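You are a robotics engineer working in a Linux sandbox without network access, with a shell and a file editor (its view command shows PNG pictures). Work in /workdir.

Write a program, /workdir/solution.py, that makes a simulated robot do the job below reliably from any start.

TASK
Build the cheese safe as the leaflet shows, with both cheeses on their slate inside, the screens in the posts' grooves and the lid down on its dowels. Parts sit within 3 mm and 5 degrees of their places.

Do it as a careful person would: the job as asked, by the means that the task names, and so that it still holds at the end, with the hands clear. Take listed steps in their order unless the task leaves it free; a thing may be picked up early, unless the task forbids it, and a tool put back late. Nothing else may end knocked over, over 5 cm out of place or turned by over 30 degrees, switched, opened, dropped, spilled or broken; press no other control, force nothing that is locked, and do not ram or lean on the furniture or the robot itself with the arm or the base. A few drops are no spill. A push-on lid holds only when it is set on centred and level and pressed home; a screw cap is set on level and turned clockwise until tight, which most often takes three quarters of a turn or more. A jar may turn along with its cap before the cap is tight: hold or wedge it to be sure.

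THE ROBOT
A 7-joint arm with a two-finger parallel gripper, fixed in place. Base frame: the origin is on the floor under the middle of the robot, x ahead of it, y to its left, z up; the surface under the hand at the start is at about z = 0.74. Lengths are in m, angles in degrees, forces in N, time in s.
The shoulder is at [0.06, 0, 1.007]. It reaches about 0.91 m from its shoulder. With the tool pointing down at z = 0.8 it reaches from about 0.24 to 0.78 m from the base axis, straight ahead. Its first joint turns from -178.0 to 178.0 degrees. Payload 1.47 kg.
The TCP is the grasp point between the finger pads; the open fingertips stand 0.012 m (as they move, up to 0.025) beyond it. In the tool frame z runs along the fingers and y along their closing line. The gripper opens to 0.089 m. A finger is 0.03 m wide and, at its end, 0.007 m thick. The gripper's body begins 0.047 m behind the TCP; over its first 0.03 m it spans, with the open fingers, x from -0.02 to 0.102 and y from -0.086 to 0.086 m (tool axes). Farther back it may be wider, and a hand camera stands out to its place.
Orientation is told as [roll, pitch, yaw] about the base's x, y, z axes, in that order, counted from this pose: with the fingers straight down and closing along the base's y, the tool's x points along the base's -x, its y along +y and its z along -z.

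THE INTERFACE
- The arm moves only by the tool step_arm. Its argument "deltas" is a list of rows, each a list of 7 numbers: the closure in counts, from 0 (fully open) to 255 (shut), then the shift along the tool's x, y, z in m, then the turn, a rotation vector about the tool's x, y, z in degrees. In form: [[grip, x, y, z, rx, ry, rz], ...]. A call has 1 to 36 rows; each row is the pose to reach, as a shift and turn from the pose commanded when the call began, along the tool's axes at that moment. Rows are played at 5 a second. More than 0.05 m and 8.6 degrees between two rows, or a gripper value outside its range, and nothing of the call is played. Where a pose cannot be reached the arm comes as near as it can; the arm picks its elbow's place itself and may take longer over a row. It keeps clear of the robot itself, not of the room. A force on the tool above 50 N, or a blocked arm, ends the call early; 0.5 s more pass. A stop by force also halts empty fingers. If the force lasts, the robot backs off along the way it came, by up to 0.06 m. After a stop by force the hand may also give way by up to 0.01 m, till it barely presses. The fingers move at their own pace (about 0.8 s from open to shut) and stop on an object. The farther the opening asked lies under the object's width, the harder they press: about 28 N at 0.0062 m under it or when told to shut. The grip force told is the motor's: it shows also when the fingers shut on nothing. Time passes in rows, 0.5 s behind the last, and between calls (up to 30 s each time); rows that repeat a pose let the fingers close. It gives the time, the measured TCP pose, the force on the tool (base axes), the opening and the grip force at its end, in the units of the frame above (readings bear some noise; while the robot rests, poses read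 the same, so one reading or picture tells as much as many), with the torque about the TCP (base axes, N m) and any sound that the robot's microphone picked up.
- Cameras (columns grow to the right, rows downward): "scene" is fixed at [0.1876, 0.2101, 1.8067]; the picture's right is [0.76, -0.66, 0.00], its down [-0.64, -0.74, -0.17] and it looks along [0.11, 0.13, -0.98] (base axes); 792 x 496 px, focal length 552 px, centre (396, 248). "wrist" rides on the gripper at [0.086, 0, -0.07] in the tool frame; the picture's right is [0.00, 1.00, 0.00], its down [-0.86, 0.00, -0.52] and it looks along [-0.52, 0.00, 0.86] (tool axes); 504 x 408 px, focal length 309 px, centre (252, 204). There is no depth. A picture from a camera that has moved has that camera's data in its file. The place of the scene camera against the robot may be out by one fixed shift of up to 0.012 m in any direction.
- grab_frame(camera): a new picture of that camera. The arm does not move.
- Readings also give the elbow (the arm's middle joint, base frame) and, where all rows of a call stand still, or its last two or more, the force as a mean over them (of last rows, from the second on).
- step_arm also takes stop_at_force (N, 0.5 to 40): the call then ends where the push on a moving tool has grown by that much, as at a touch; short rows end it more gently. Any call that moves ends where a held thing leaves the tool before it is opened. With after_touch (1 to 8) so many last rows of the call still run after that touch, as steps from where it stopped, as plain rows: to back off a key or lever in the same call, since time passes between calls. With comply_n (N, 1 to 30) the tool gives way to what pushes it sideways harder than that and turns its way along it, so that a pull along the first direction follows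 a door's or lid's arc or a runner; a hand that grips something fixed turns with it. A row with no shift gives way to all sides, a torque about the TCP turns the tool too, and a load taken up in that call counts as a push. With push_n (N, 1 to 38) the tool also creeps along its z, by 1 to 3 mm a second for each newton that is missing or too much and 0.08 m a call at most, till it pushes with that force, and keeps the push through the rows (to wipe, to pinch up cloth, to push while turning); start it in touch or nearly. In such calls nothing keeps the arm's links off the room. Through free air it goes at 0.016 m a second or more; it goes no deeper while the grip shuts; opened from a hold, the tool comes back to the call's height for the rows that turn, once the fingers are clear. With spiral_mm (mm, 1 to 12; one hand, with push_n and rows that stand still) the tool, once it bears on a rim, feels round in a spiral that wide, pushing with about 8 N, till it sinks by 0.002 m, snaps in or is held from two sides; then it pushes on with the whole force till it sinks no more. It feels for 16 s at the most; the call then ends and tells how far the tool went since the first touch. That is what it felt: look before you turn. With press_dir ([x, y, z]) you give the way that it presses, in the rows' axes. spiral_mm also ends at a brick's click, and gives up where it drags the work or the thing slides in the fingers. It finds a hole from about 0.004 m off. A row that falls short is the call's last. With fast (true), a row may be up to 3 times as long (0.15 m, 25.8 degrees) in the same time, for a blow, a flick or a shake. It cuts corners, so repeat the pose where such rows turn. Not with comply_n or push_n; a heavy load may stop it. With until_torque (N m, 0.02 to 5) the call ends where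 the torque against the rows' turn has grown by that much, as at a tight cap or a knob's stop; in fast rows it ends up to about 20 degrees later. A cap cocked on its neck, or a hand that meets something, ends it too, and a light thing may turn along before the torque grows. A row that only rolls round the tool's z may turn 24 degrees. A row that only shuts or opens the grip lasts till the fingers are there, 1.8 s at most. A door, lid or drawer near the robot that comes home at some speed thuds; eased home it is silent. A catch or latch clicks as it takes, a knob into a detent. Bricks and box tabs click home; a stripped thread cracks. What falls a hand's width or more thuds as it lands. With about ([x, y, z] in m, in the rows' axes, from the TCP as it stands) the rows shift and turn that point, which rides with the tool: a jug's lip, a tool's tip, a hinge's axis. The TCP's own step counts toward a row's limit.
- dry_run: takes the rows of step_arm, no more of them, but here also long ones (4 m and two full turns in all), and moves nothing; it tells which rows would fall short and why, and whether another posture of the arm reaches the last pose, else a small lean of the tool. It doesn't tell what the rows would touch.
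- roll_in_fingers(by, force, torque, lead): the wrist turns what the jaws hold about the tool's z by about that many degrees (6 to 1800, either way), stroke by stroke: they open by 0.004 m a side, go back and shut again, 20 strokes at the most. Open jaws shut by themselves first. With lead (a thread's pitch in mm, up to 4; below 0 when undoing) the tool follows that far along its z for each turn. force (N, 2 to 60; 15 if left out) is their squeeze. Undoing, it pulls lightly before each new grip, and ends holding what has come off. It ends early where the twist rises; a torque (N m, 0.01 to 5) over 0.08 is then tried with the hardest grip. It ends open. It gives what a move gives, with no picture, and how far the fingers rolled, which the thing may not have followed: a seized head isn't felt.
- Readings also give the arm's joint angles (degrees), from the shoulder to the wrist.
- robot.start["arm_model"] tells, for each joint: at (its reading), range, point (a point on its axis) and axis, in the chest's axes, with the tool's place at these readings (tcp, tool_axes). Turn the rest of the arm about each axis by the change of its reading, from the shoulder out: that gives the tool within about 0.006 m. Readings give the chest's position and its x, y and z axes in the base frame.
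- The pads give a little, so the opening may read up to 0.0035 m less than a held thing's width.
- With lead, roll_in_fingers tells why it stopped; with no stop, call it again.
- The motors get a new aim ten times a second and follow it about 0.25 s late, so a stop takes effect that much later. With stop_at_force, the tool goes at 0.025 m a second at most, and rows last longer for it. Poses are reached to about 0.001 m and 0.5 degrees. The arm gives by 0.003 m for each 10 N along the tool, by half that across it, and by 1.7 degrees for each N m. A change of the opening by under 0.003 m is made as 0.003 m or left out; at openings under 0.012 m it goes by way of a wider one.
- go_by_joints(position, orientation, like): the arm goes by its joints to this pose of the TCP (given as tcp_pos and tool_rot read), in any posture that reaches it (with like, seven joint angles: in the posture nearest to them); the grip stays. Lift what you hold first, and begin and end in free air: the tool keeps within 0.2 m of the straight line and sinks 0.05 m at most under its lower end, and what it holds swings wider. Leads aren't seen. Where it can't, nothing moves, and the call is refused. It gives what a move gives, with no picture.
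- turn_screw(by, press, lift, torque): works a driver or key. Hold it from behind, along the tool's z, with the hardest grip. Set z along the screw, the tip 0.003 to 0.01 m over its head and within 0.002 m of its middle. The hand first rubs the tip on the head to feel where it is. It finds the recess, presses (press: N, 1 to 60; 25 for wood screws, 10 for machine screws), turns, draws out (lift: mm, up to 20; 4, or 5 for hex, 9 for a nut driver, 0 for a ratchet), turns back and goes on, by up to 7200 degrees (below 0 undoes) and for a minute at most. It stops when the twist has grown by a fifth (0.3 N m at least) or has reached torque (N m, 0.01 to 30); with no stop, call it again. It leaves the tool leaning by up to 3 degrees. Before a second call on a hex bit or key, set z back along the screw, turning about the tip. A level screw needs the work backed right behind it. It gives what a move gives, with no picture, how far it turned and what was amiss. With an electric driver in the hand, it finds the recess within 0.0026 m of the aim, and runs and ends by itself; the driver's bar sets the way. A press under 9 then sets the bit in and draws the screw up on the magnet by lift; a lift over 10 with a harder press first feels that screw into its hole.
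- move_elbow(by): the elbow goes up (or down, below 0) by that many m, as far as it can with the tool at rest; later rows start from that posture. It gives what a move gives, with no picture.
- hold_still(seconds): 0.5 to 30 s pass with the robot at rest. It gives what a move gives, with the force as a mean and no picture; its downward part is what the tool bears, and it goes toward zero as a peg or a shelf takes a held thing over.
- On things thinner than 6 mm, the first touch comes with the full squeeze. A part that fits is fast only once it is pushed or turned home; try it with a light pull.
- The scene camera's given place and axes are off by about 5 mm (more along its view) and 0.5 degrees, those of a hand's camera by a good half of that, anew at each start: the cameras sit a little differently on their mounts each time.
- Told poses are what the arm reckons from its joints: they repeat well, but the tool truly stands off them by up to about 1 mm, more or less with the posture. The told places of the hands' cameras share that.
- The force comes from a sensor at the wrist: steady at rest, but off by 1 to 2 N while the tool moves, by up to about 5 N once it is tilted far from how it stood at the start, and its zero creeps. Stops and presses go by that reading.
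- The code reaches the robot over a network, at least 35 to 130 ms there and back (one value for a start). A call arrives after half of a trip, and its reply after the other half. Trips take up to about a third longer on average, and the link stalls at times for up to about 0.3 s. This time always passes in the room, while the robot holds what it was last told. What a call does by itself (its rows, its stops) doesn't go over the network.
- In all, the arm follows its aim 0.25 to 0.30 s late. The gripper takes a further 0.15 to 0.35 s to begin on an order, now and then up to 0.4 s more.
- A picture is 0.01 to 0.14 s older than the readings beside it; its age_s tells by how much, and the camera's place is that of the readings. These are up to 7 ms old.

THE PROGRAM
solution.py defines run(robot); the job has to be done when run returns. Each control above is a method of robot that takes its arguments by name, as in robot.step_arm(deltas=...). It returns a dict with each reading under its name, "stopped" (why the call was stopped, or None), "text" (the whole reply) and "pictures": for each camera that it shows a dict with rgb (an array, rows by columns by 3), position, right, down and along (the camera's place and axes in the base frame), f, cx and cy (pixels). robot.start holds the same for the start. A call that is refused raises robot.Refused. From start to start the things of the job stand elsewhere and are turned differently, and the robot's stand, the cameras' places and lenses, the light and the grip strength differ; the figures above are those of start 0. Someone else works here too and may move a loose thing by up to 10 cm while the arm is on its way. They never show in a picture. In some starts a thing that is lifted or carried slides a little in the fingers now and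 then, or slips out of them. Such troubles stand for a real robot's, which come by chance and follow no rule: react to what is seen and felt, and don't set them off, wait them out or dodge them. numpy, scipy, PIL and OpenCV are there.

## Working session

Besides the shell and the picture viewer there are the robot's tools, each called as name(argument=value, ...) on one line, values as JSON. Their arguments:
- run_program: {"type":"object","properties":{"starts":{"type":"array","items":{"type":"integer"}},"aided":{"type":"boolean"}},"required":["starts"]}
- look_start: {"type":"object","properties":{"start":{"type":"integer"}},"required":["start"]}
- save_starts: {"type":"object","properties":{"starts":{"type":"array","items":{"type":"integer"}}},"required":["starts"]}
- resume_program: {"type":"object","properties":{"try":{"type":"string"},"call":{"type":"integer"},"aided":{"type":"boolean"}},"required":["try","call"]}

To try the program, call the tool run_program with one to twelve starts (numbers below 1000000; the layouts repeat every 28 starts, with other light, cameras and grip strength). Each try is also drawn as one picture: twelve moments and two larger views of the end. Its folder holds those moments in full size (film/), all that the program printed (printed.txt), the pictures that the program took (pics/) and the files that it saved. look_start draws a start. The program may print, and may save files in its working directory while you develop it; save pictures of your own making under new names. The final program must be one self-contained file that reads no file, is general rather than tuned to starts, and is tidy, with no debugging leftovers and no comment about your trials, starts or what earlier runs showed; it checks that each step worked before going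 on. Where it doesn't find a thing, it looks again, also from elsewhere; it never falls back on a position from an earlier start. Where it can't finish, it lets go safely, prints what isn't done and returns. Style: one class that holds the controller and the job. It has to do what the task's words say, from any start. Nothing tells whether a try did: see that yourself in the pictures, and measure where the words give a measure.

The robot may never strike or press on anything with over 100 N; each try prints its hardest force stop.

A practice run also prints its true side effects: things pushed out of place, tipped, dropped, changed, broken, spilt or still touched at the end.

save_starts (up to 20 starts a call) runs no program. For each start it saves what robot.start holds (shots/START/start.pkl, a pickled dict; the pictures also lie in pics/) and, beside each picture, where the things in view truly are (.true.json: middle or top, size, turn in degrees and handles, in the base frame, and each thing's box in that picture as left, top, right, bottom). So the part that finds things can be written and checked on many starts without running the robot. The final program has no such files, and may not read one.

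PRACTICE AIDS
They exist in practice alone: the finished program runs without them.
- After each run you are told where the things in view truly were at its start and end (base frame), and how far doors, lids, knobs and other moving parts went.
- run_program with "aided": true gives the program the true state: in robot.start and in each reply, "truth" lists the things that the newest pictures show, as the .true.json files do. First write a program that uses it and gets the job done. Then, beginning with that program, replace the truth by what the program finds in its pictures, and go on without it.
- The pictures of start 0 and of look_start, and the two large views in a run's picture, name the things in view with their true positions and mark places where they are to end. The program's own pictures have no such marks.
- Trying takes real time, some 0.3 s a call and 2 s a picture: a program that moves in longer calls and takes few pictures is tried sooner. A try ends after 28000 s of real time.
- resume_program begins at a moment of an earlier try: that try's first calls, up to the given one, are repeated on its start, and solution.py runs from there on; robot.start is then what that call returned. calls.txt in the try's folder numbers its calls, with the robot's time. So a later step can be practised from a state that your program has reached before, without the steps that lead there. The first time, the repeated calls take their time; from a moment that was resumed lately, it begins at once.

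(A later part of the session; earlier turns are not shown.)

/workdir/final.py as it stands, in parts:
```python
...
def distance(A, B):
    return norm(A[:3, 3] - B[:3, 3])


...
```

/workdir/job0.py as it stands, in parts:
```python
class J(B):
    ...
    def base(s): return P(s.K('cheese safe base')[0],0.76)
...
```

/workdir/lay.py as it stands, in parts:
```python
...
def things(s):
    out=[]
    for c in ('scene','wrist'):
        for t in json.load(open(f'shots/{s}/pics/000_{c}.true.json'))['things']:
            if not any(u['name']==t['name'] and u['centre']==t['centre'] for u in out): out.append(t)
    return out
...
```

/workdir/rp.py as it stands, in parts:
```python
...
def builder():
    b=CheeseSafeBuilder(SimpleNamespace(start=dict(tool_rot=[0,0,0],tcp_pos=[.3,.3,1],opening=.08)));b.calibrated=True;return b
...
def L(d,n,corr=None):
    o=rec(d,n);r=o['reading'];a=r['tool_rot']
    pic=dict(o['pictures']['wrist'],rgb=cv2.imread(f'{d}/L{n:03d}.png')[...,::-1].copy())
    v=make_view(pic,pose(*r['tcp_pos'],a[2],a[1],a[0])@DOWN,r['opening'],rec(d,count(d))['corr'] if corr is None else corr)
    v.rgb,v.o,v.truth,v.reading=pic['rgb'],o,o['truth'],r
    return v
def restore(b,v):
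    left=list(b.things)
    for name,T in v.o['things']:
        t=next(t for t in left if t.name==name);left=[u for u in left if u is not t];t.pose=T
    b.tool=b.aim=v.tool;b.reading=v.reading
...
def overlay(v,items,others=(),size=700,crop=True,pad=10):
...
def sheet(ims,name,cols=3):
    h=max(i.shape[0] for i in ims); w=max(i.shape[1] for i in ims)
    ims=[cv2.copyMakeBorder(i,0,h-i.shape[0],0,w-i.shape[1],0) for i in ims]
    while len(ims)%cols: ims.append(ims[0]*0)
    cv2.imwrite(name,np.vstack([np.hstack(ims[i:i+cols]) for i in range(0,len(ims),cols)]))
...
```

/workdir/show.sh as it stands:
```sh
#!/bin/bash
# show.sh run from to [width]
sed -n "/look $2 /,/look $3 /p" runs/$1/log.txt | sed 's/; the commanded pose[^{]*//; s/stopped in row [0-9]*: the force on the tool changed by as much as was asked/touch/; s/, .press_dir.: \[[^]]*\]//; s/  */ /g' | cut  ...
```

```bash
cd /workdir && ./show.sh 045_start63 11 19 160 | grep -v "match base"; echo; ./show.sh 045_start64 66 70 160 | grep -v "match base"; echo; ./show.sh 045_start9 12 15 150 | grep -v "match base"
```

```text
 look 11 call 34 t=82.1 z=0.869 r=0.499 tw=-51 tilt=1 J3=8 open=0.0241 gf=28.4
 match post q=0.91 moved [-0.4 0.2 0.1 0. 0.1 -0.1] | vs truth [-0.3 -0.1 1. ] yaw -0.5 tilt 0
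 match post q=0.72 moved [-1.7 0.3 1.2 0. 1. -0.1] | vs truth [-0.1 -0.3 -1.9] yaw -0.6 tilt 0
 HELD post True [ -2.7 -0.4 -90.4] tilt 0.5 foot z 0.0382 T [0.05, 0.03, -0.01]
 look 12 call 36 t=86.6 z=0.869 r=0.533 tw=-50 tilt=1 J3=5 open=0.0241 gf=28.1
 match post q=0.91 moved [-0.2 -0.3 0.1 -0. 0.1 0.1] | vs truth [0.3 0.2 1.1] yaw -0.1 tilt 0
 match post q=0.78 moved [-1.5 -0.3 1.2 -0. 1.1 0. ] | vs truth [ 0.5 0. -1.8] yaw -0.2 tilt 0
 HELD post True [ -2.5 -0.1 -90.3] tilt 0.5 foot z 0.0383 T [-0.02, 0.0, -0.01]
 look 13 call 40 t=98.2 z=0.868 r=0.674 tw=-40 tilt=1 J3=-4 open=0.0241 gf=27.9
 match post q=0.86 moved [ 0.6 -0.4 -0.3 -0.1 -0. -0.1] | vs truth [-0.2 1. 0.6] yaw -0.2 tilt 0
 match post q=0.71 moved [-0.8 -0.3 0.6 -0. 0.8 -0.1] | vs truth [-0.2 0.4 -2.6] yaw -0.2 tilt 0
 HELD post True [ -3.1 0.3 -90.6] tilt 0.4 foot z 0.0378 T [0.02, 0.01, -0.01]
 look 14 call 42 t=99.4 z=0.868 r=0.673 tw=-40 tilt=1 J3=-4 open=0.0241 gf=28.0
 match post q=0.92 moved [ 0. 0.1 0. -0. -0. 0. ] | vs truth [0. 0.9 0.3] yaw -0.1 tilt 0
 match post q=0.91 moved [ 0. 0.1 3.9 -0. -0.1 0. ] | vs truth [0. 0.8 0.2] yaw -0.1 tilt 0
 HELD post True [ -3.1 0.2 -90.6] tilt 0.4 foot z 0.0376 T [-0.04, 0.0, -0.01]
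 look 15 call 44 t=100.6 z=0.868 r=0.673 tw=-40 tilt=1 J3=-4 open=0.0241 gf=27.9
 match post q=0.87 moved [-0. 0. 0.1 -0. -0. 0.1] | vs truth [-0. 1. 0.3] yaw -0.1 tilt 0
 match post q=0.72 moved [-1.3 0.1 1.3 0. 1. 0.1] | vs truth [-0. 0.7 -2.5] yaw -0.1 tilt 0
 HELD post True [ -3.1 0.2 -90.5] tilt 0.4 foot z 0.0375 T [-0.06, 0.01, -0.01]
 stop touch{'stop_at_force': 8} short [ 0.4 -3.3 27.5 -0. -0.3 0.3] F [-0.3, -0.1, 0.4] open 0.0241 t 103.3 call 46
 >> work_in post
 look 16 call 47 t=103.3 z=0.863 r=0.673 tw=-40 tilt=1 J3=-3 open=0.0241 gf=28.7
 match post q=0.88 moved [-1.2 -0. 0.3 -0. 0.8 -0. ] | vs truth [0.1 1. 0.6] yaw -0.1 tilt 1
 match post q=0.90 moved [-1.2 -0. 4.2 -0. 0.8 -0. ] | vs truth [0.1 1. 0.5] yaw -0.1 tilt 1
 HELD post True [ -1.9 0.2 -90.2] tilt 1.1 foot z 0.0328 T [-0.01, 0.06, -0.01]
 stop None {'push_n': 14, 'spiral_mm': 3} short [-2.2 1.8 -2.8 0.8 0.2 0.6] F [2.2, -1.0, 6.5] open 0.0241 t 120.9 call 48
 t: 120.9 tcp_pos: [0.4468, 0.5517, 0.8602] tool_rot: [1.1, 0.3, -84.5] force: [2.2, -1.0, 6.5] mean force: [-0.34, -0.27, 7.07] wrist_torque: [-0.14, -0.2, 0.0
 stop touch{'stop_at_force': 8} short [-3.9 -2.5 23.7 0.6 -0.4 -0. ] F [-0.2, 0.2, -0.1] open 0.0241 t 122.2 call 49
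PRINT post: it doesn't go home; trying again
 STATE 50
 look 17 call 52 t=127.6 z=1.110 r=0.531 tw=0 tilt=28 J3=2 open=0.0241 gf=28.0
 look 18 call 53 t=127.6 z=1.110 r=0.531 tw=0 tilt=28 J3=2 open=0.0241 gf=28.0
 match post q=0.50 moved [-0.8 -0.5 -0. -0.3 0.6 -0. ] | vs truth [ 1.2 2.6 -1.3] yaw 0.4 tilt 18
 match post q=0.47 moved [-1. -0.6 -3.5 -0.3 -0.2 0. ] | vs truth [ 1.8 3.2 -8.9] yaw 0.5 tilt 18
 match post q=0.91 moved [ 34.6 -0.8 14. -0.6 -27.1 0.1] | vs truth [-0.1 0.4 1. ] yaw 0.4 tilt 18
 HELD post True [ 8.3 1.1 -86. ] tilt 9.9 foot z 0.2902 T [0.01, 0.01, -0.01]
 look 19 call 56 t=133.8 z=0.901 r=0.670 tw=-39 tilt=10 J3=-2 open=0.0241 gf=28.1

 look 66 call 229 t=429.0 z=0.920 r=0.642 tw=-37 tilt=0 J3=21 open=0.0221 gf=0.0
 match screen rack q=0.94 moved [-0.9 -0.2 2. 0. 0. 0. ] | vs truth [-0.3 1.1 2. ] yaw 0.2 tilt 0
 match short screen q=0.82 moved [ 0.1 -0. 0.5 0.1 -0. 0.1] | vs truth [-0.2 0.4 0.2] yaw 0.3 tilt 0
 grip 0.0000 -> 0.0056 26.3 F [0.2, 0.4, -0.1]
 look 67 call 238 t=444.5 z=1.015 r=0.427 tw=14 tilt=0 J3=2 open=0.0056 gf=26.2
 match short screen q=0.89 moved [-1. 0.1 0.5 0. 0.3 -0.5] | vs truth [-0.2 0.2 -0.2] yaw 0.2 tilt 0
 match short screen q=0.91 moved [-1.4 0.2 6.5 0.1 0.1 -0.5] | vs truth [0.5 0.1 1.9] yaw 0.3 tilt 0
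 HELD short screen True [ -0.6 -0.2 -101.4] tilt 0.3 foot z 0.1732 T [-0.08, 0.01, 0.01]
 look 68 call 241 t=447.2 z=0.994 r=0.426 tw=13 tilt=0 J3=2 open=0.0056 gf=26.2
 match short screen q=0.90 moved [-0. -0.2 0.4 0. 0.1 0.1] | vs truth [ 0.4 0.9 -0.2] yaw 0.2 tilt 0
 match short screen q=0.91 moved [-0.2 -0.2 5.1 0. -0. 0.1] | vs truth [0.6 0.9 0.6] yaw 0.2 tilt 0
 HELD short screen True [ -0.6 -0.3 -101. ] tilt 0.4 foot z 0.1532 T [-0.06, 0.06, 0.01]
 look 69 call 243 t=448.8 z=0.993 r=0.426 tw=13 tilt=0 J3=2 open=0.0056 gf=26.7
 match short screen q=0.89 moved [-0.4 -0.2 0.2 0. -0. -0. ] | vs truth [0.7 1.2 0.7] yaw 0.3 tilt 0
 match short screen q=0.89 moved [-0.5 -0.3 4.6 0. -0.1 -0. ] | vs truth [0.9 1.2 1. ] yaw 0.3 tilt 0
 HELD short screen True [ -0.9 -0.6 -100.8] tilt 0.4 foot z 0.152 T [-0.05, 0.02, 0.01]
PRINT short screen: it doesn't go squarely into the grooves; trying again
 STATE 246
 look 70 call 248 t=457.5 z=1.110 r=0.414 tw=0 tilt=28 J3=3 open=0.0056 gf=27.2

 look 12 call 35 t=94.2 z=0.869 r=0.544 tw=-14 tilt=0 J3=9 open=0.0241 gf=28.1
 match post q=0.87 moved [-0.4 -0.2 -0.1 -0. 0.1 0.1] | vs truth [-0.7 0. -0.5] yaw 0.1 tilt 0
 match post q=0.75 moved [ 0.7 -0.2 1.5 0. -0.8 -0. ] | vs truth [-0.8 -0.2 -2.9] yaw -0.0 tilt 0
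 HELD post True [ -0.7 0.3 -90.8] tilt 0.4 foot z 0.0377 T [-0.01, -0.01, 0.0]
 look 13 call 38 t=99.9 z=0.868 r=0.582 tw=29 tilt=0 J3=-3 open=0.0241 gf=27.8
 match post q=0.73 moved [-0.2 -0.3 -0. -0.1 0.1 0.1] | vs truth [-1.2 -0.1 0.2] yaw 0.6 tilt 0
 match post q=0.73 moved [-0.2 -0.3 3.8 -0.1 0.2 0.1] | vs truth [-1.3 -0.1 0. ] yaw 0.6 tilt 0
 HELD post True [ -0.9 0. -90.8] tilt 0.6 foot z 0.0374 T [0.0, -0.02, 0.0]
 stop touch{'stop_at_force': 8} short [-0.3 -0.2 23.1 -0. -0.1 0. ] F [0.1, -0.7, -0.3] open 0.0241 t 102.8 call 40
 >> work_in post
 look 14 call 41 t=102.8 z=0.859 r=0.582 tw=29 tilt=1 J3=-3 open=0.0241 gf=28.2
 match post q=0.77 moved [0.5 0.2 0.6 0.2 0. 0. ] | vs truth [-0.8 -0.7 -0.6] yaw 0.7 tilt 0
 match post q=0.63 moved [ 1.9 0.2 1.7 0.1 -0.5 -0. ] | vs truth [-1.6 -1.1 -3.5] yaw 0.6 tilt 0
 HELD post True [ -0.5 0.2 -90.2] tilt 0.6 foot z 0.0287 T [0.08, 0.02, -0.01]
 stop None {'push_n': 14, 'spiral_mm': 3} short [ 0.7 0.9 -10. 0.2 -0.6 -1. ] F [3.0, -2.0, 9.6] open 0.0241 t 120.9 call 42
 t: 120.9 tcp_pos: [0.3564, 0.5011, 0.8489] tool_rot: [0.3, 0.1, -150.9] force: [3.0, -2.0, 9.6] mean force: [0.07, -0.45, 7.18] wrist_torque: [-0.08,
 stop touch{'stop_at_force': 8} short [-0.4 1.1 13.6 0.2 -0.4 -0.6] F [-0.4, -0.4, 0.7] open 0.0241 t 122.0 call 43
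 let go; in base [-85.8 66. 18.6]
 grip 0.0420 -> 0.0419 0.0 F [-0.2, -0.1, -0.1]
 look 15 call 46 t=125.1 z=0.919 r=0.584 tw=30 tilt=0 J3=-1 open=0.0419 gf=0.1
```

```bash
cd /workdir && ./show.sh 045_start63 13 16 160 | grep "match base"; ./show.sh 045_start9 13 14 160 | grep "match base";./show.sh 045_start58 12 15 160 | grep "match base\|stop\|look"; for d in $(ls -dv runs/027_* runs/038_* runs/04[345]_*); do awk -v d=${d:5} '/^==/{k++} />> work_in/{printf "%s:%d%s ", d,k,$3}' $d/log.txt; done; python - <<'E'
from rp import *
ims=[]
for d,n in (('045_start63',15),('045_start9',13),('045_start58',14)):
    d='runs/'+d;b=builder();v=L(d,n);w=L(d,n+1);restore(b,v)
    post=min(b.posts,key=lambda p:distance(p.pose,v.tool));k=b.things.index(post) if False else [t is post for t in b.things].index(True)
    B=w.o['things'][0][1];P=v.tool@inv(w.tool)@w.o['things'][k][1]
    ims.append(overlay(v,[(b.base.model,B),(post.model,P)],size=640,crop=False))
sheet(ims,'/tmp/m.jpg',3)
E
```

```text
 match base q=0.95 moved [-0.4 0. 0. 0. 0. -0.1] | vs truth [-0.5 0.8 0. ] yaw -0.4 tilt 0
 match base q=0.94 moved [-0. 0.1 0. 0. 0. 0. ] | vs truth [-0.6 0.9 0. ] yaw -0.4 tilt 0
 match base q=0.96 moved [-0. -0. 0. 0. 0. 0.] | vs truth [-0.6 0.9 0. ] yaw -0.4 tilt 0
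 match base q=0.91 moved [ 0.1 -0.1 0. 0. 0. -0.1] | vs truth [-0.7 0.2 0. ] yaw 0.6 tilt 0
 look 12 call 34 t=75.3 z=0.869 r=0.478 tw=89 tilt=0 J3=11 open=0.024 gf=27.7
 match base q=0.96 moved [-0.3 0.1 0. 0. 0. -0. ] | vs truth [0.3 0.1 0. ] yaw 0.3 tilt 0
 look 13 call 38 t=87.0 z=0.868 r=0.602 tw=-7 tilt=0 J3=11 open=0.024 gf=27.8
 match base q=0.86 moved [-0.1 -0.3 0. 0. 0. 0. ] | vs truth [0.2 0.4 0. ] yaw 0.3 tilt 0
 look 14 call 40 t=88.4 z=0.867 r=0.601 tw=-6 tilt=0 J3=11 open=0.024 gf=27.3
 match base q=0.97 moved [ 0.1 -0.3 0. 0. 0. 0. ] | vs truth [-0.1 0.6 0. ] yaw 0.3 tilt 0
 stop touch{'stop_at_force': 8} short [ 0.3 -0.5 22.2 0.1 -0.3 -0. ] F [0.2, -0.3, 0.8] open 0.024 t 91.5 call 42
 look 15 call 43 t=91.5 z=0.857 r=0.601 tw=-6 tilt=0 J3=11 open=0.024 gf=27.7
027_start42:9short 038_start59:11long 043_start59:11long 045_start9:1post 045_start58:1post 045_start63:1post 
```

View /tmp/m.jpg

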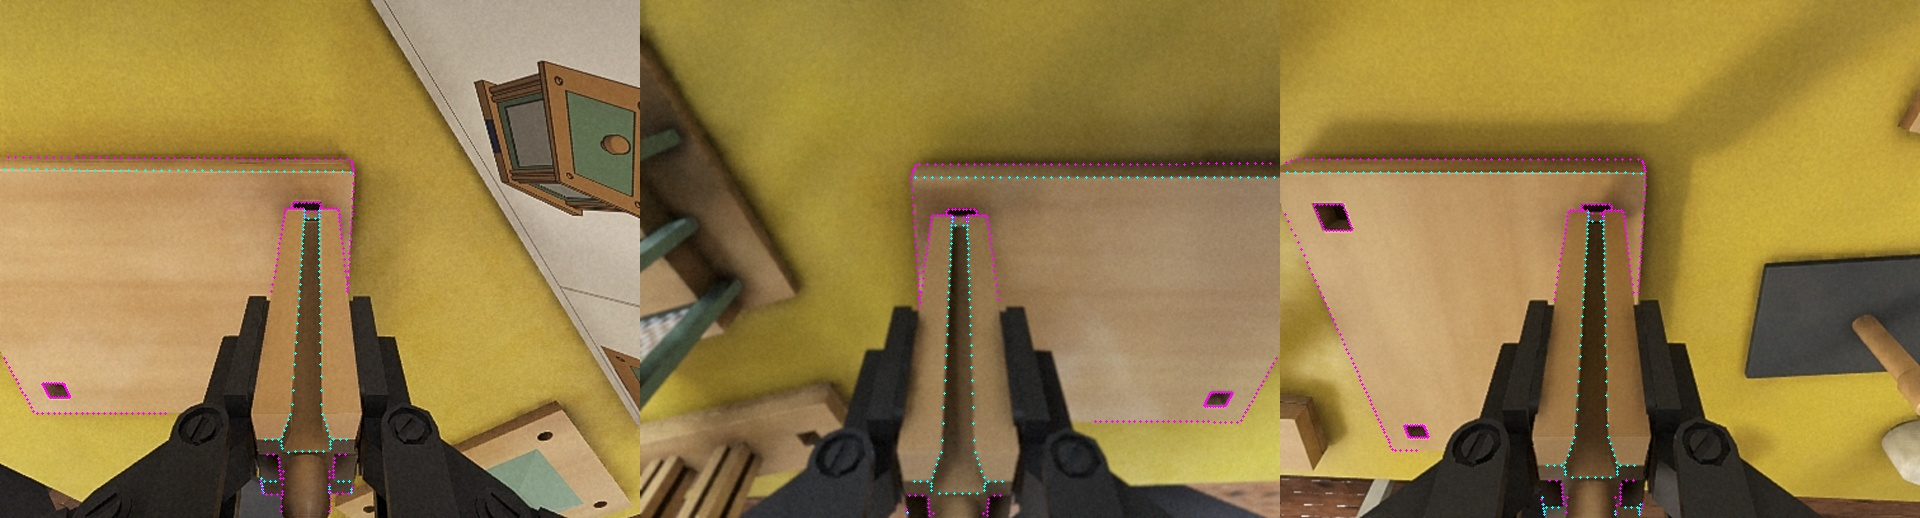

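```bash
cd /workdir && wc -l src/*.py && cat build.sh && cat src/a_head.py src/b_shapes.py
```

```text
  140 src/a_head.py
  212 src/b_shapes.py
  261 src/c_vision.py
  157 src/d_parts.py
  734 src/e_job.py
   23 src/y_drop.py
   73 src/z_dev.py
 1600 total
#!/bin/bash
# build.sh [final | drop "names" each "only"]
cd /workdir; cat src/[a-e]_*.py > final.py
if [ "$1" = final ]; then cp final.py solution.py
elif [ "$1" = drop ]; then (cat final.py; echo "DROP_NAMES, DROP_EACH, DROP_ONLY = '$2'.split(), $3, '$4'.split()"; cat src/y_drop.py src/z_dev.py) > solution.py
else cat final.py src/z_dev.py > solution.py; fi
python -c "import ast;ast.parse(open('solution.py').read())" && wc -l final.py
"""Builds the cheese safe: posts, slate, cheeses, screens and lid, in the leaflet's order.

Every part is found by laying a shape model over the wrist camera's pictures: first by its
colours, then by its edges. Poses are 4x4 matrices in the robot's base frame.
"""
from functools import cache
from itertools import islice
from types import SimpleNamespace

import cv2
import numpy as np
from numpy.linalg import inv, norm
from scipy.ndimage import gaussian_filter1d, maximum_filter1d
from scipy.spatial import ConvexHull, KDTree
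from scipy.spatial.transform import Rotation

TABLE = 0.74
SHOULDER = np.array([0.06, 0.0, 1.007])
FULL_OPENING = 0.0889
DOWN = np.diag([-1.0, 1.0, -1.0, 1.0])
CORNERS = np.array([(1, 1), (-1, 1), (-1, -1), (1, -1)])


# ---------------------------------------------------------------- poses

def pose(x=0.0, y=0.0, z=0.0, yaw=0.0, pitch=0.0, roll=0.0):
    T = np.eye(4)
    T[:3, :3] = Rotation.from_euler("xyz", [roll, pitch, yaw], degrees=True).as_matrix()
    T[:3, 3] = x, y, z
    return T


def motion(steps):
    """Poses from rows of a shift (m) and a rotation vector (degrees)."""
    steps = np.asarray(steps, float)
    T = np.tile(np.eye(4), steps.shape[:-1] + (1, 1))
    T[..., :3, :3] = Rotation.from_rotvec(steps[..., 3:], degrees=True).as_matrix()
    T[..., :3, 3] = steps[..., :3]
    return T


def step_between(A, B):
    """Shift and rotation vector, in the axes of A, that lead from A to B."""
    D = inv(A) @ B
    return np.r_[D[:3, 3], Rotation.from_matrix(D[:3, :3]).as_rotvec(degrees=True)]


def apply(T, points):
    return points @ np.swapaxes(T[..., :3, :3], -1, -2) + T[..., None, :3, 3]


def raised(T, by):
    return pose(z=by) @ T


def at_height(T, z):
    return raised(T, z - T[2, 3])


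def backed_off(tool, by):
    """The tool drawn back as nearly upward as the gap between its fingers runs."""
    way = (0, 0, 1) - tool[2, 1] * tool[:3, 1]
    return pose(*by * way / norm(way)) @ tool


def wrap(angle, period=360):
    return (angle + period / 2) % period - period / 2


def azimuth(T):
    return np.degrees(np.arctan2(T[1, 3], T[0, 3] - SHOULDER[0]))


def radius(T):
    return np.hypot(T[0, 3] - SHOULDER[0], T[1, 3])


def heading(T):
    return np.degrees(np.arctan2(-T[0, 1], T[1, 1]))


def distance(A, B):
    return norm(A[:3, 3] - B[:3, 3])


def tilt(T):
    return np.degrees(np.arccos(min(1.0, abs(T[2, 2]))))


def twist(T):
    """Angle of the last joint for this pose of the tool."""
    return wrap(azimuth(T) - heading(T) - 180)


def stretch(T):
    """How far upper arm and forearm must span for this pose of the tool."""
    d = T[:3, 3] - 0.247 * T[:3, 2] - SHOULDER
    along = d @ T[:3, 2]
    return np.hypot(along, norm(d - along * T[:3, 2]) - 0.076)


def polar(r, bearing, z, roll=0.0, lean=0.0):
    """Tool pose by distance and bearing from the arm's axis, last joint and outward lean."""
    return pose(SHOULDER[0], yaw=bearing) @ pose(r, 0, z, pitch=-lean) @ pose(yaw=-roll - 180) @ DOWN


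def over_table(r, bearing):
    """A pose of the tool high over the table, in which the camera looks straight down."""
    return polar(np.clip(r, 0.36, 0.6), bearing, 1.11, lean=28)


def line(A, B, pace):
    """Poses from A (left out) to B, at most pace m and 8 degrees apart."""
    step = step_between(A, B)
    count = int(max(1, np.ceil(norm(step[:3]) / pace), np.ceil(norm(step[3:]) / 8)))
    return list(A @ motion(np.outer(np.arange(1, count + 1) / count, step)))


def to_polar(T):
    """Radius, bearing, height, last joint and lean (a rotation vector) of a pose of the tool."""
    upright = polar(radius(T), azimuth(T), T[2, 3], twist(T))
    return np.r_[radius(T), azimuth(T), T[2, 3], twist(T), step_between(upright, T)[3:]]


def swing(A, B):
    """Poses from A (left out) to B round the arm's axis, the last joint staying within its range."""
    def tucked_in(c):
        return np.r_[min(c[0], 0.63), c[1:4], c[4:] * 33 / max(33, norm(c[4:]))]
    a, b = to_polar(A), to_polar(B)
    stations = [a, tucked_in(a), tucked_in(b), b]
    poses = []
    for p, q in zip(stations, stations[1:]):
        d = q - p
        length = norm([d[0], d[2], np.radians(d[1]) * max(p[0], q[0])])
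        count = int(np.ceil(max(length / 0.04, norm([d[1] - d[3], *d[4:]]) / 7.5)))
        for k in range(1, count + 1):
            c = p + d * k / count
            poses.append(polar(*c[:4]) @ motion(np.r_[0, 0, 0, c[4:]]))
    return poses


# ---------------------------------------------------------------- shapes

YELLOW, WOOD, GREEN, GREY, WHITE, ORANGE, DARK, FLOOR, GROOVE = range(9)
MESH = None


def ring(z, *size, at=(0.0, 0.0), count=24):
    """Points of a level circle (one size) or the corners of a level rectangle (two half sizes)."""
    angles = np.arange(count) * 2 * np.pi / count
    xy = size[0] * np.c_[np.cos(angles), np.sin(angles)] if len(size) == 1 else CORNERS * size
    return np.c_[xy + at, np.full(len(xy), z)]


def along(a, b, spacing):
    count = int(np.ceil(norm(np.subtract(b, a)) / spacing))
    return a + np.outer((np.arange(count) + 0.5) / count, np.subtract(b, a))


def outline(corners, spacing):
    return np.vstack([along(a, b, spacing) for a, b in zip(corners, np.roll(corners, -1, 0))])


def block(colour, z0, z1, *size, at=(0.0, 0.0)):
    return colour, ring(z0, *size, at=at), ring(z1, *size, at=at)


def shape(solids, probes, holes=(), spacing=0.003, short_spacing=0.003):
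    """A part made of convex solids, with the points of its edges and its colour probes.

    A solid is a colour and the rings that span it; a hole is a ring in a wooden top face.
    A probe is a colour, a weight (below 0: that colour must not be seen) and its points.
    """
    hulls = [(colour, ConvexHull(np.vstack(rings))) for colour, *rings in solids]
    planes = [np.unique(hull.equations.round(6), axis=0) for _, hull in hulls]
    rows = []

    def add_edge(a, b, first, second, colour, own):
        points = along(a, b, spacing if norm(b - a) > 0.013 else short_spacing)
        for k, (other, _) in enumerate(hulls):
            if k != own and other == colour:
                points = points[(points @ planes[k][:, :3].T + planes[k][:, 3]).max(1) > 2e-4]
        rows.extend(np.r_[p, (b - a) / norm(b - a), first, second, colour] for p in points)

    for own, (colour, hull) in enumerate(hulls):
        normals = hull.equations[:, :3]
        for i, neighbours in enumerate(hull.neighbors):
            for j in neighbours:
                if colour is not MESH and i < j and normals[i] @ normals[j] < 0.9999:
                    a, b = hull.points[np.intersect1d(hull.simplices[i], hull.simplices[j])]
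                    add_edge(a, b, normals[i], normals[j], colour, own)
    for rim in holes:
        for a, b in zip(rim, np.roll(rim, -1, 0)):
            inward = rim.mean(0) - (a + b) / 2
            for p in along(a, b, spacing / 2):
                rows.append(np.r_[p, (b - a) / norm(b - a), 0, 0, 1, 0.001 * inward / norm(inward) - (0, 0, 1), WOOD])
    rows = np.array(rows)
    return SimpleNamespace(
        points=rows[:, :3], tangents=rows[:, 3:6], faces=rows[:, 6:12].reshape(-1, 2, 3),
        colours=rows[:, 12].astype(int), planes=np.vstack(planes),
        first_planes=np.cumsum([0] + [len(p) for p in planes[:-1]]),
        corners=np.vstack([hull.points for _, hull in hulls]), probes=probes)


def group(members):
    """One shape made of several, each given with its pose in the group."""
    starts = np.cumsum([0] + [len(m.planes) for m, _ in members])
    return SimpleNamespace(
        points=np.vstack([apply(T, m.points) for m, T in members]),
        tangents=np.vstack([m.tangents @ T[:3, :3].T for m, T in members]),
        faces=np.vstack([m.faces @ T[:3, :3].T for m, T in members]),
        colours=np.concatenate([m.colours for m, _ in members]),
        planes=np.vstack([m.planes @ inv(T) for m, T in members]),
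        first_planes=np.concatenate([m.first_planes + n for (m, _), n in zip(members, starts)]),
        corners=np.vstack([apply(T, m.corners) for m, T in members]),
        probes=[(colour, weight * (0.4 if k else 1), apply(T, points))
                for k, (m, T) in enumerate(members) for colour, weight, points in m.probes])


def board_probes(half_x, half_y, z, colour, margin=0.007):
    """The colour just inside a board's outline, and none of it just outside."""
    return [(colour, 1, outline(ring(z, half_x - margin, half_y - margin), 0.02)),
            (colour, -1, outline(ring(z / 2, half_x + 1.5 * margin, half_y + 1.5 * margin), 0.02))]


SOCKETS = CORNERS * (0.085, 0.065)
HOLDER_SOCKETS = [(x, 0.0) for x in (-0.087, -0.029, 0.029, 0.087)]
RACK_SLOTS = (-0.06, -0.02, 0.02, 0.06)
RACK_WALLS = (-0.0716, -0.04, 0.0, 0.04, 0.0716)
BOARD = 0.02
POST_BODY, POST_TOP, TENON = 0.115, 0.1275, 0.012
SCREEN_HEIGHT, RACK_FLOOR, RACK_TOP = 0.1133, 0.008, 0.028
SLATE_THICKNESS = 0.006


def base_shape():
    return shape(
        [block(WOOD, 0, BOARD, 0.1081, 0.0881)],
        board_probes(0.108, 0.088, BOARD, WOOD) + [(GREEN, -1, outline(ring(BOARD, 0.055, 0.035), 0.02))],
        [ring(BOARD, 0.0071, 0.0071, at=at) for at in SOCKETS], 0.004)


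def holder_shape():
    return shape([block(WOOD, 0, BOARD, 0.115, 0.032)], board_probes(0.115, 0.032, BOARD, WOOD),
                 [ring(BOARD, 0.0077, 0.0077, at=at) for at in HOLDER_SOCKETS])


def post_shape():
    """The origin is at the shoulder, where the tenon begins."""
    ribs = [(WOOD, ring(0, 0.0044, 0.0044, at=c * 0.00765), ring(0.1095, 0.0044, 0.0044, at=c * 0.00765),
             ring(POST_BODY, 0.0026, 0.0026, at=c * 0.00775)) for c in CORNERS]
    return shape(
        ribs + [block(WOOD, 0, POST_BODY, 0.006, 0.006),
                (WOOD, ring(POST_BODY, 0.005), ring(0.1237, 0.005), ring(POST_TOP, 0.0028)),
                (WOOD, ring(0, 0.007, 0.007), ring(-0.008, 0.007, 0.007), ring(-TENON, 0.005, 0.005))],
        [(WOOD, 1, np.vstack([along((*c * 0.007, 0.02), (*c * 0.007, 0.125), 0.021) for c in CORNERS]))],
        spacing=0.004, short_spacing=0.0015)


def screen_shape(half):
    rail, top, middle = 0.016, SCREEN_HEIGHT, half - 0.008
    stiles = [(GREEN, ring(0, 0.005, 0.0019, at=at), ring(0.0039, 0.008, 0.003, at=at),
               ring(top - 0.0039, 0.008, 0.003, at=at), ring(top, 0.005, 0.0019, at=at))
              for at in ((-middle, 0), (middle, 0))]
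    rails = [block(GREEN, z, z + rail, half - 0.0135, 0.003) for z in (0, top - rail)]
    frame = np.array([(-middle, 0, 0.03), (-middle, 0, top - 0.006), (middle, 0, top - 0.006), (middle, 0, 0.03)])
    return shape(
        stiles + rails + [block(MESH, rail, top - rail, half - rail, 0.0003)],
        [(GREEN, 1, np.vstack([along(a, b, 0.012) for a, b in zip(frame, frame[1:])])),
         (GREEN, -0.5, np.vstack([along((x, 0, 0.06), (x, 0, top), 0.012) for x in (-half - 0.01, half + 0.01)]))],
        spacing=0.005, short_spacing=0.0005)


def rack_shape():
    walls = [block(WOOD, RACK_FLOOR, RACK_TOP, 0.045, 0.0084 if abs(y) > 0.06 else 0.0167, at=(0, y)) for y in RACK_WALLS]
    return shape([block(WOOD, 0, RACK_FLOOR, 0.082, 0.080)] + walls,
                 [(YELLOW, -1, outline(ring(RACK_FLOOR, 0.076, 0.074), 0.02))])


def slate_shape():
    return shape(
        [block(GREY, 0, SLATE_THICKNESS, 0.0676, 0.0466), block(WOOD, SLATE_THICKNESS, 0.051, 0.007),
         (WOOD, ring(0.0495, 0.007), ring(0.0525, 0.009), ring(0.068, 0.009), ring(0.071, 0.006))],
        board_probes(0.068, 0.047, SLATE_THICKNESS, GREY, 0.006) + [(WOOD, 0.7, along((0, 0, 0.02), (0, 0, 0.07), 0.01))])


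def cheese_probes(colour, z, inside, outside):
    return [(colour, 1, np.vstack([inside, inside * (0.4, 0.4, 1)])),
            (colour, -0.7, outside), (YELLOW, 0.3, outside * (1, 1, 0) + (0, 0, z))]


def round_shape():
    return shape([(WHITE, ring(0, 0.0195), ring(0.0026, 0.0222), ring(0.0262, 0.0222), ring(0.031, 0.0182))],
                 cheese_probes(WHITE, 0.015, ring(0.02, 0.017, count=12), ring(0.015, 0.034, count=16)))


def square_shape():
    def section(z, half):
        return np.vstack([ring(z, half, half - 0.003), ring(z, half - 0.003, half)])
    return shape([(ORANGE, section(0, 0.018), section(0.003, 0.0205), section(0.0222, 0.0207), section(0.0252, 0.0187))],
                 cheese_probes(ORANGE, 0.013, outline(ring(0.018, 0.017, 0.017), 0.008),
                               outline(ring(0.013, 0.029, 0.029), 0.011)))


def lid_shape():
    return shape(
        [block(WOOD, 0, 0.010, 0.1077, 0.0877), (GREEN, ring(0.010, 0.0739, 0.0539), ring(0.018, 0.04, 0.02)),
         (WOOD, ring(0.023, 0.013), ring(0.0255, 0.0149), ring(0.0405, 0.0149), ring(0.0433, 0.0127))],
        board_probes(0.108, 0.088, 0.010, WOOD) + [
            (GREEN, 1.5, outline(ring(0.012, 0.067, 0.047), 0.02)), (WOOD, 1, outline(ring(0.010, 0.081, 0.061), 0.02))],
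        [ring(0.010, 0.006, at=at, count=12) for at in SOCKETS], 0.004)


def finger_boxes(opening):
    """Corners of the fingers' links in the tool's frame, from the tips back."""
    gap = opening / 2
    tip = 0.025 - 0.013 * (opening / FULL_OPENING) ** 2
    levels = ((tip, gap, gap + 0.008), (tip - 0.04, gap, gap + 0.016), (tip - 0.052, gap + 0.002, gap + 0.021),
              (tip - 0.065, gap + 0.002, gap + 0.044))
    return [np.array([(x, side * y, z) for x in (-0.015, 0.015) for z, *span in pair for y in span])
            for side in (-1, 1) for pair in zip(levels, levels[1:])]


def finger_points(opening):
    """Points all over the fingers, closer together along them than the thinnest part is thick."""
    sections = [box[[0, 1, 5, 4]] * (1 - k) + box[[2, 3, 7, 6]] * k for box in finger_boxes(opening)
                for k in np.linspace(0, 1, int(norm(box[3] - box[1]) / 0.005) + 1)]
    return np.vstack([points for section in sections for points in (section, outline(section, 0.016))])


@cache
def hand_points(opening):
    """Points all over the hand and its camera, and between its pads, in the tool's frame."""
    gap = [outline(ring(z, 0.015, opening / 2 + 0.001), 0.005) for z in (0.019, 0.005, -0.01)]
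    palm = [outline(ring(z, 0.028 * k, 0.05 * k), 0.008) for z, k in ((-0.047, 0.5), (-0.047, 1), (-0.066, 1))]
    camera = [outline(ring(z, 0.018 * k, 0.02 * k, at=(0.084, 0)), 0.008)
              for z, k in ((-0.047, 0.5), (-0.047, 1), (-0.062, 1), (-0.077, 1), (-0.092, 1))]
    wrist = [ring(z, 0.06, count=48) for z in (-0.085, -0.11, -0.135, -0.16, -0.19, -0.22)]
    forearm = [ring(z, size, count=48) for z in (-0.25, -0.28, -0.31) for size in (0.06, 0.09, 0.12)]
    return np.vstack([finger_points(opening)] + gap + palm + camera + wrist + forearm)


def clearance(points, model, T, margin=0.0):
    """How near each point comes to the part at T, widened by the margin (below 0: inside it)."""
    depths = apply(inv(T), points) @ model.planes[:, :3].T + model.planes[:, 3]
    return np.maximum.reduceat(depths - margin * norm(model.planes[:, :2], axis=1), model.first_planes, 1).min(1)


def displacement(model, A, B):
    """The farthest that any corner of the part moves between two poses."""
    return norm(apply(A, model.corners) - apply(B, model.corners), axis=1).max()
```

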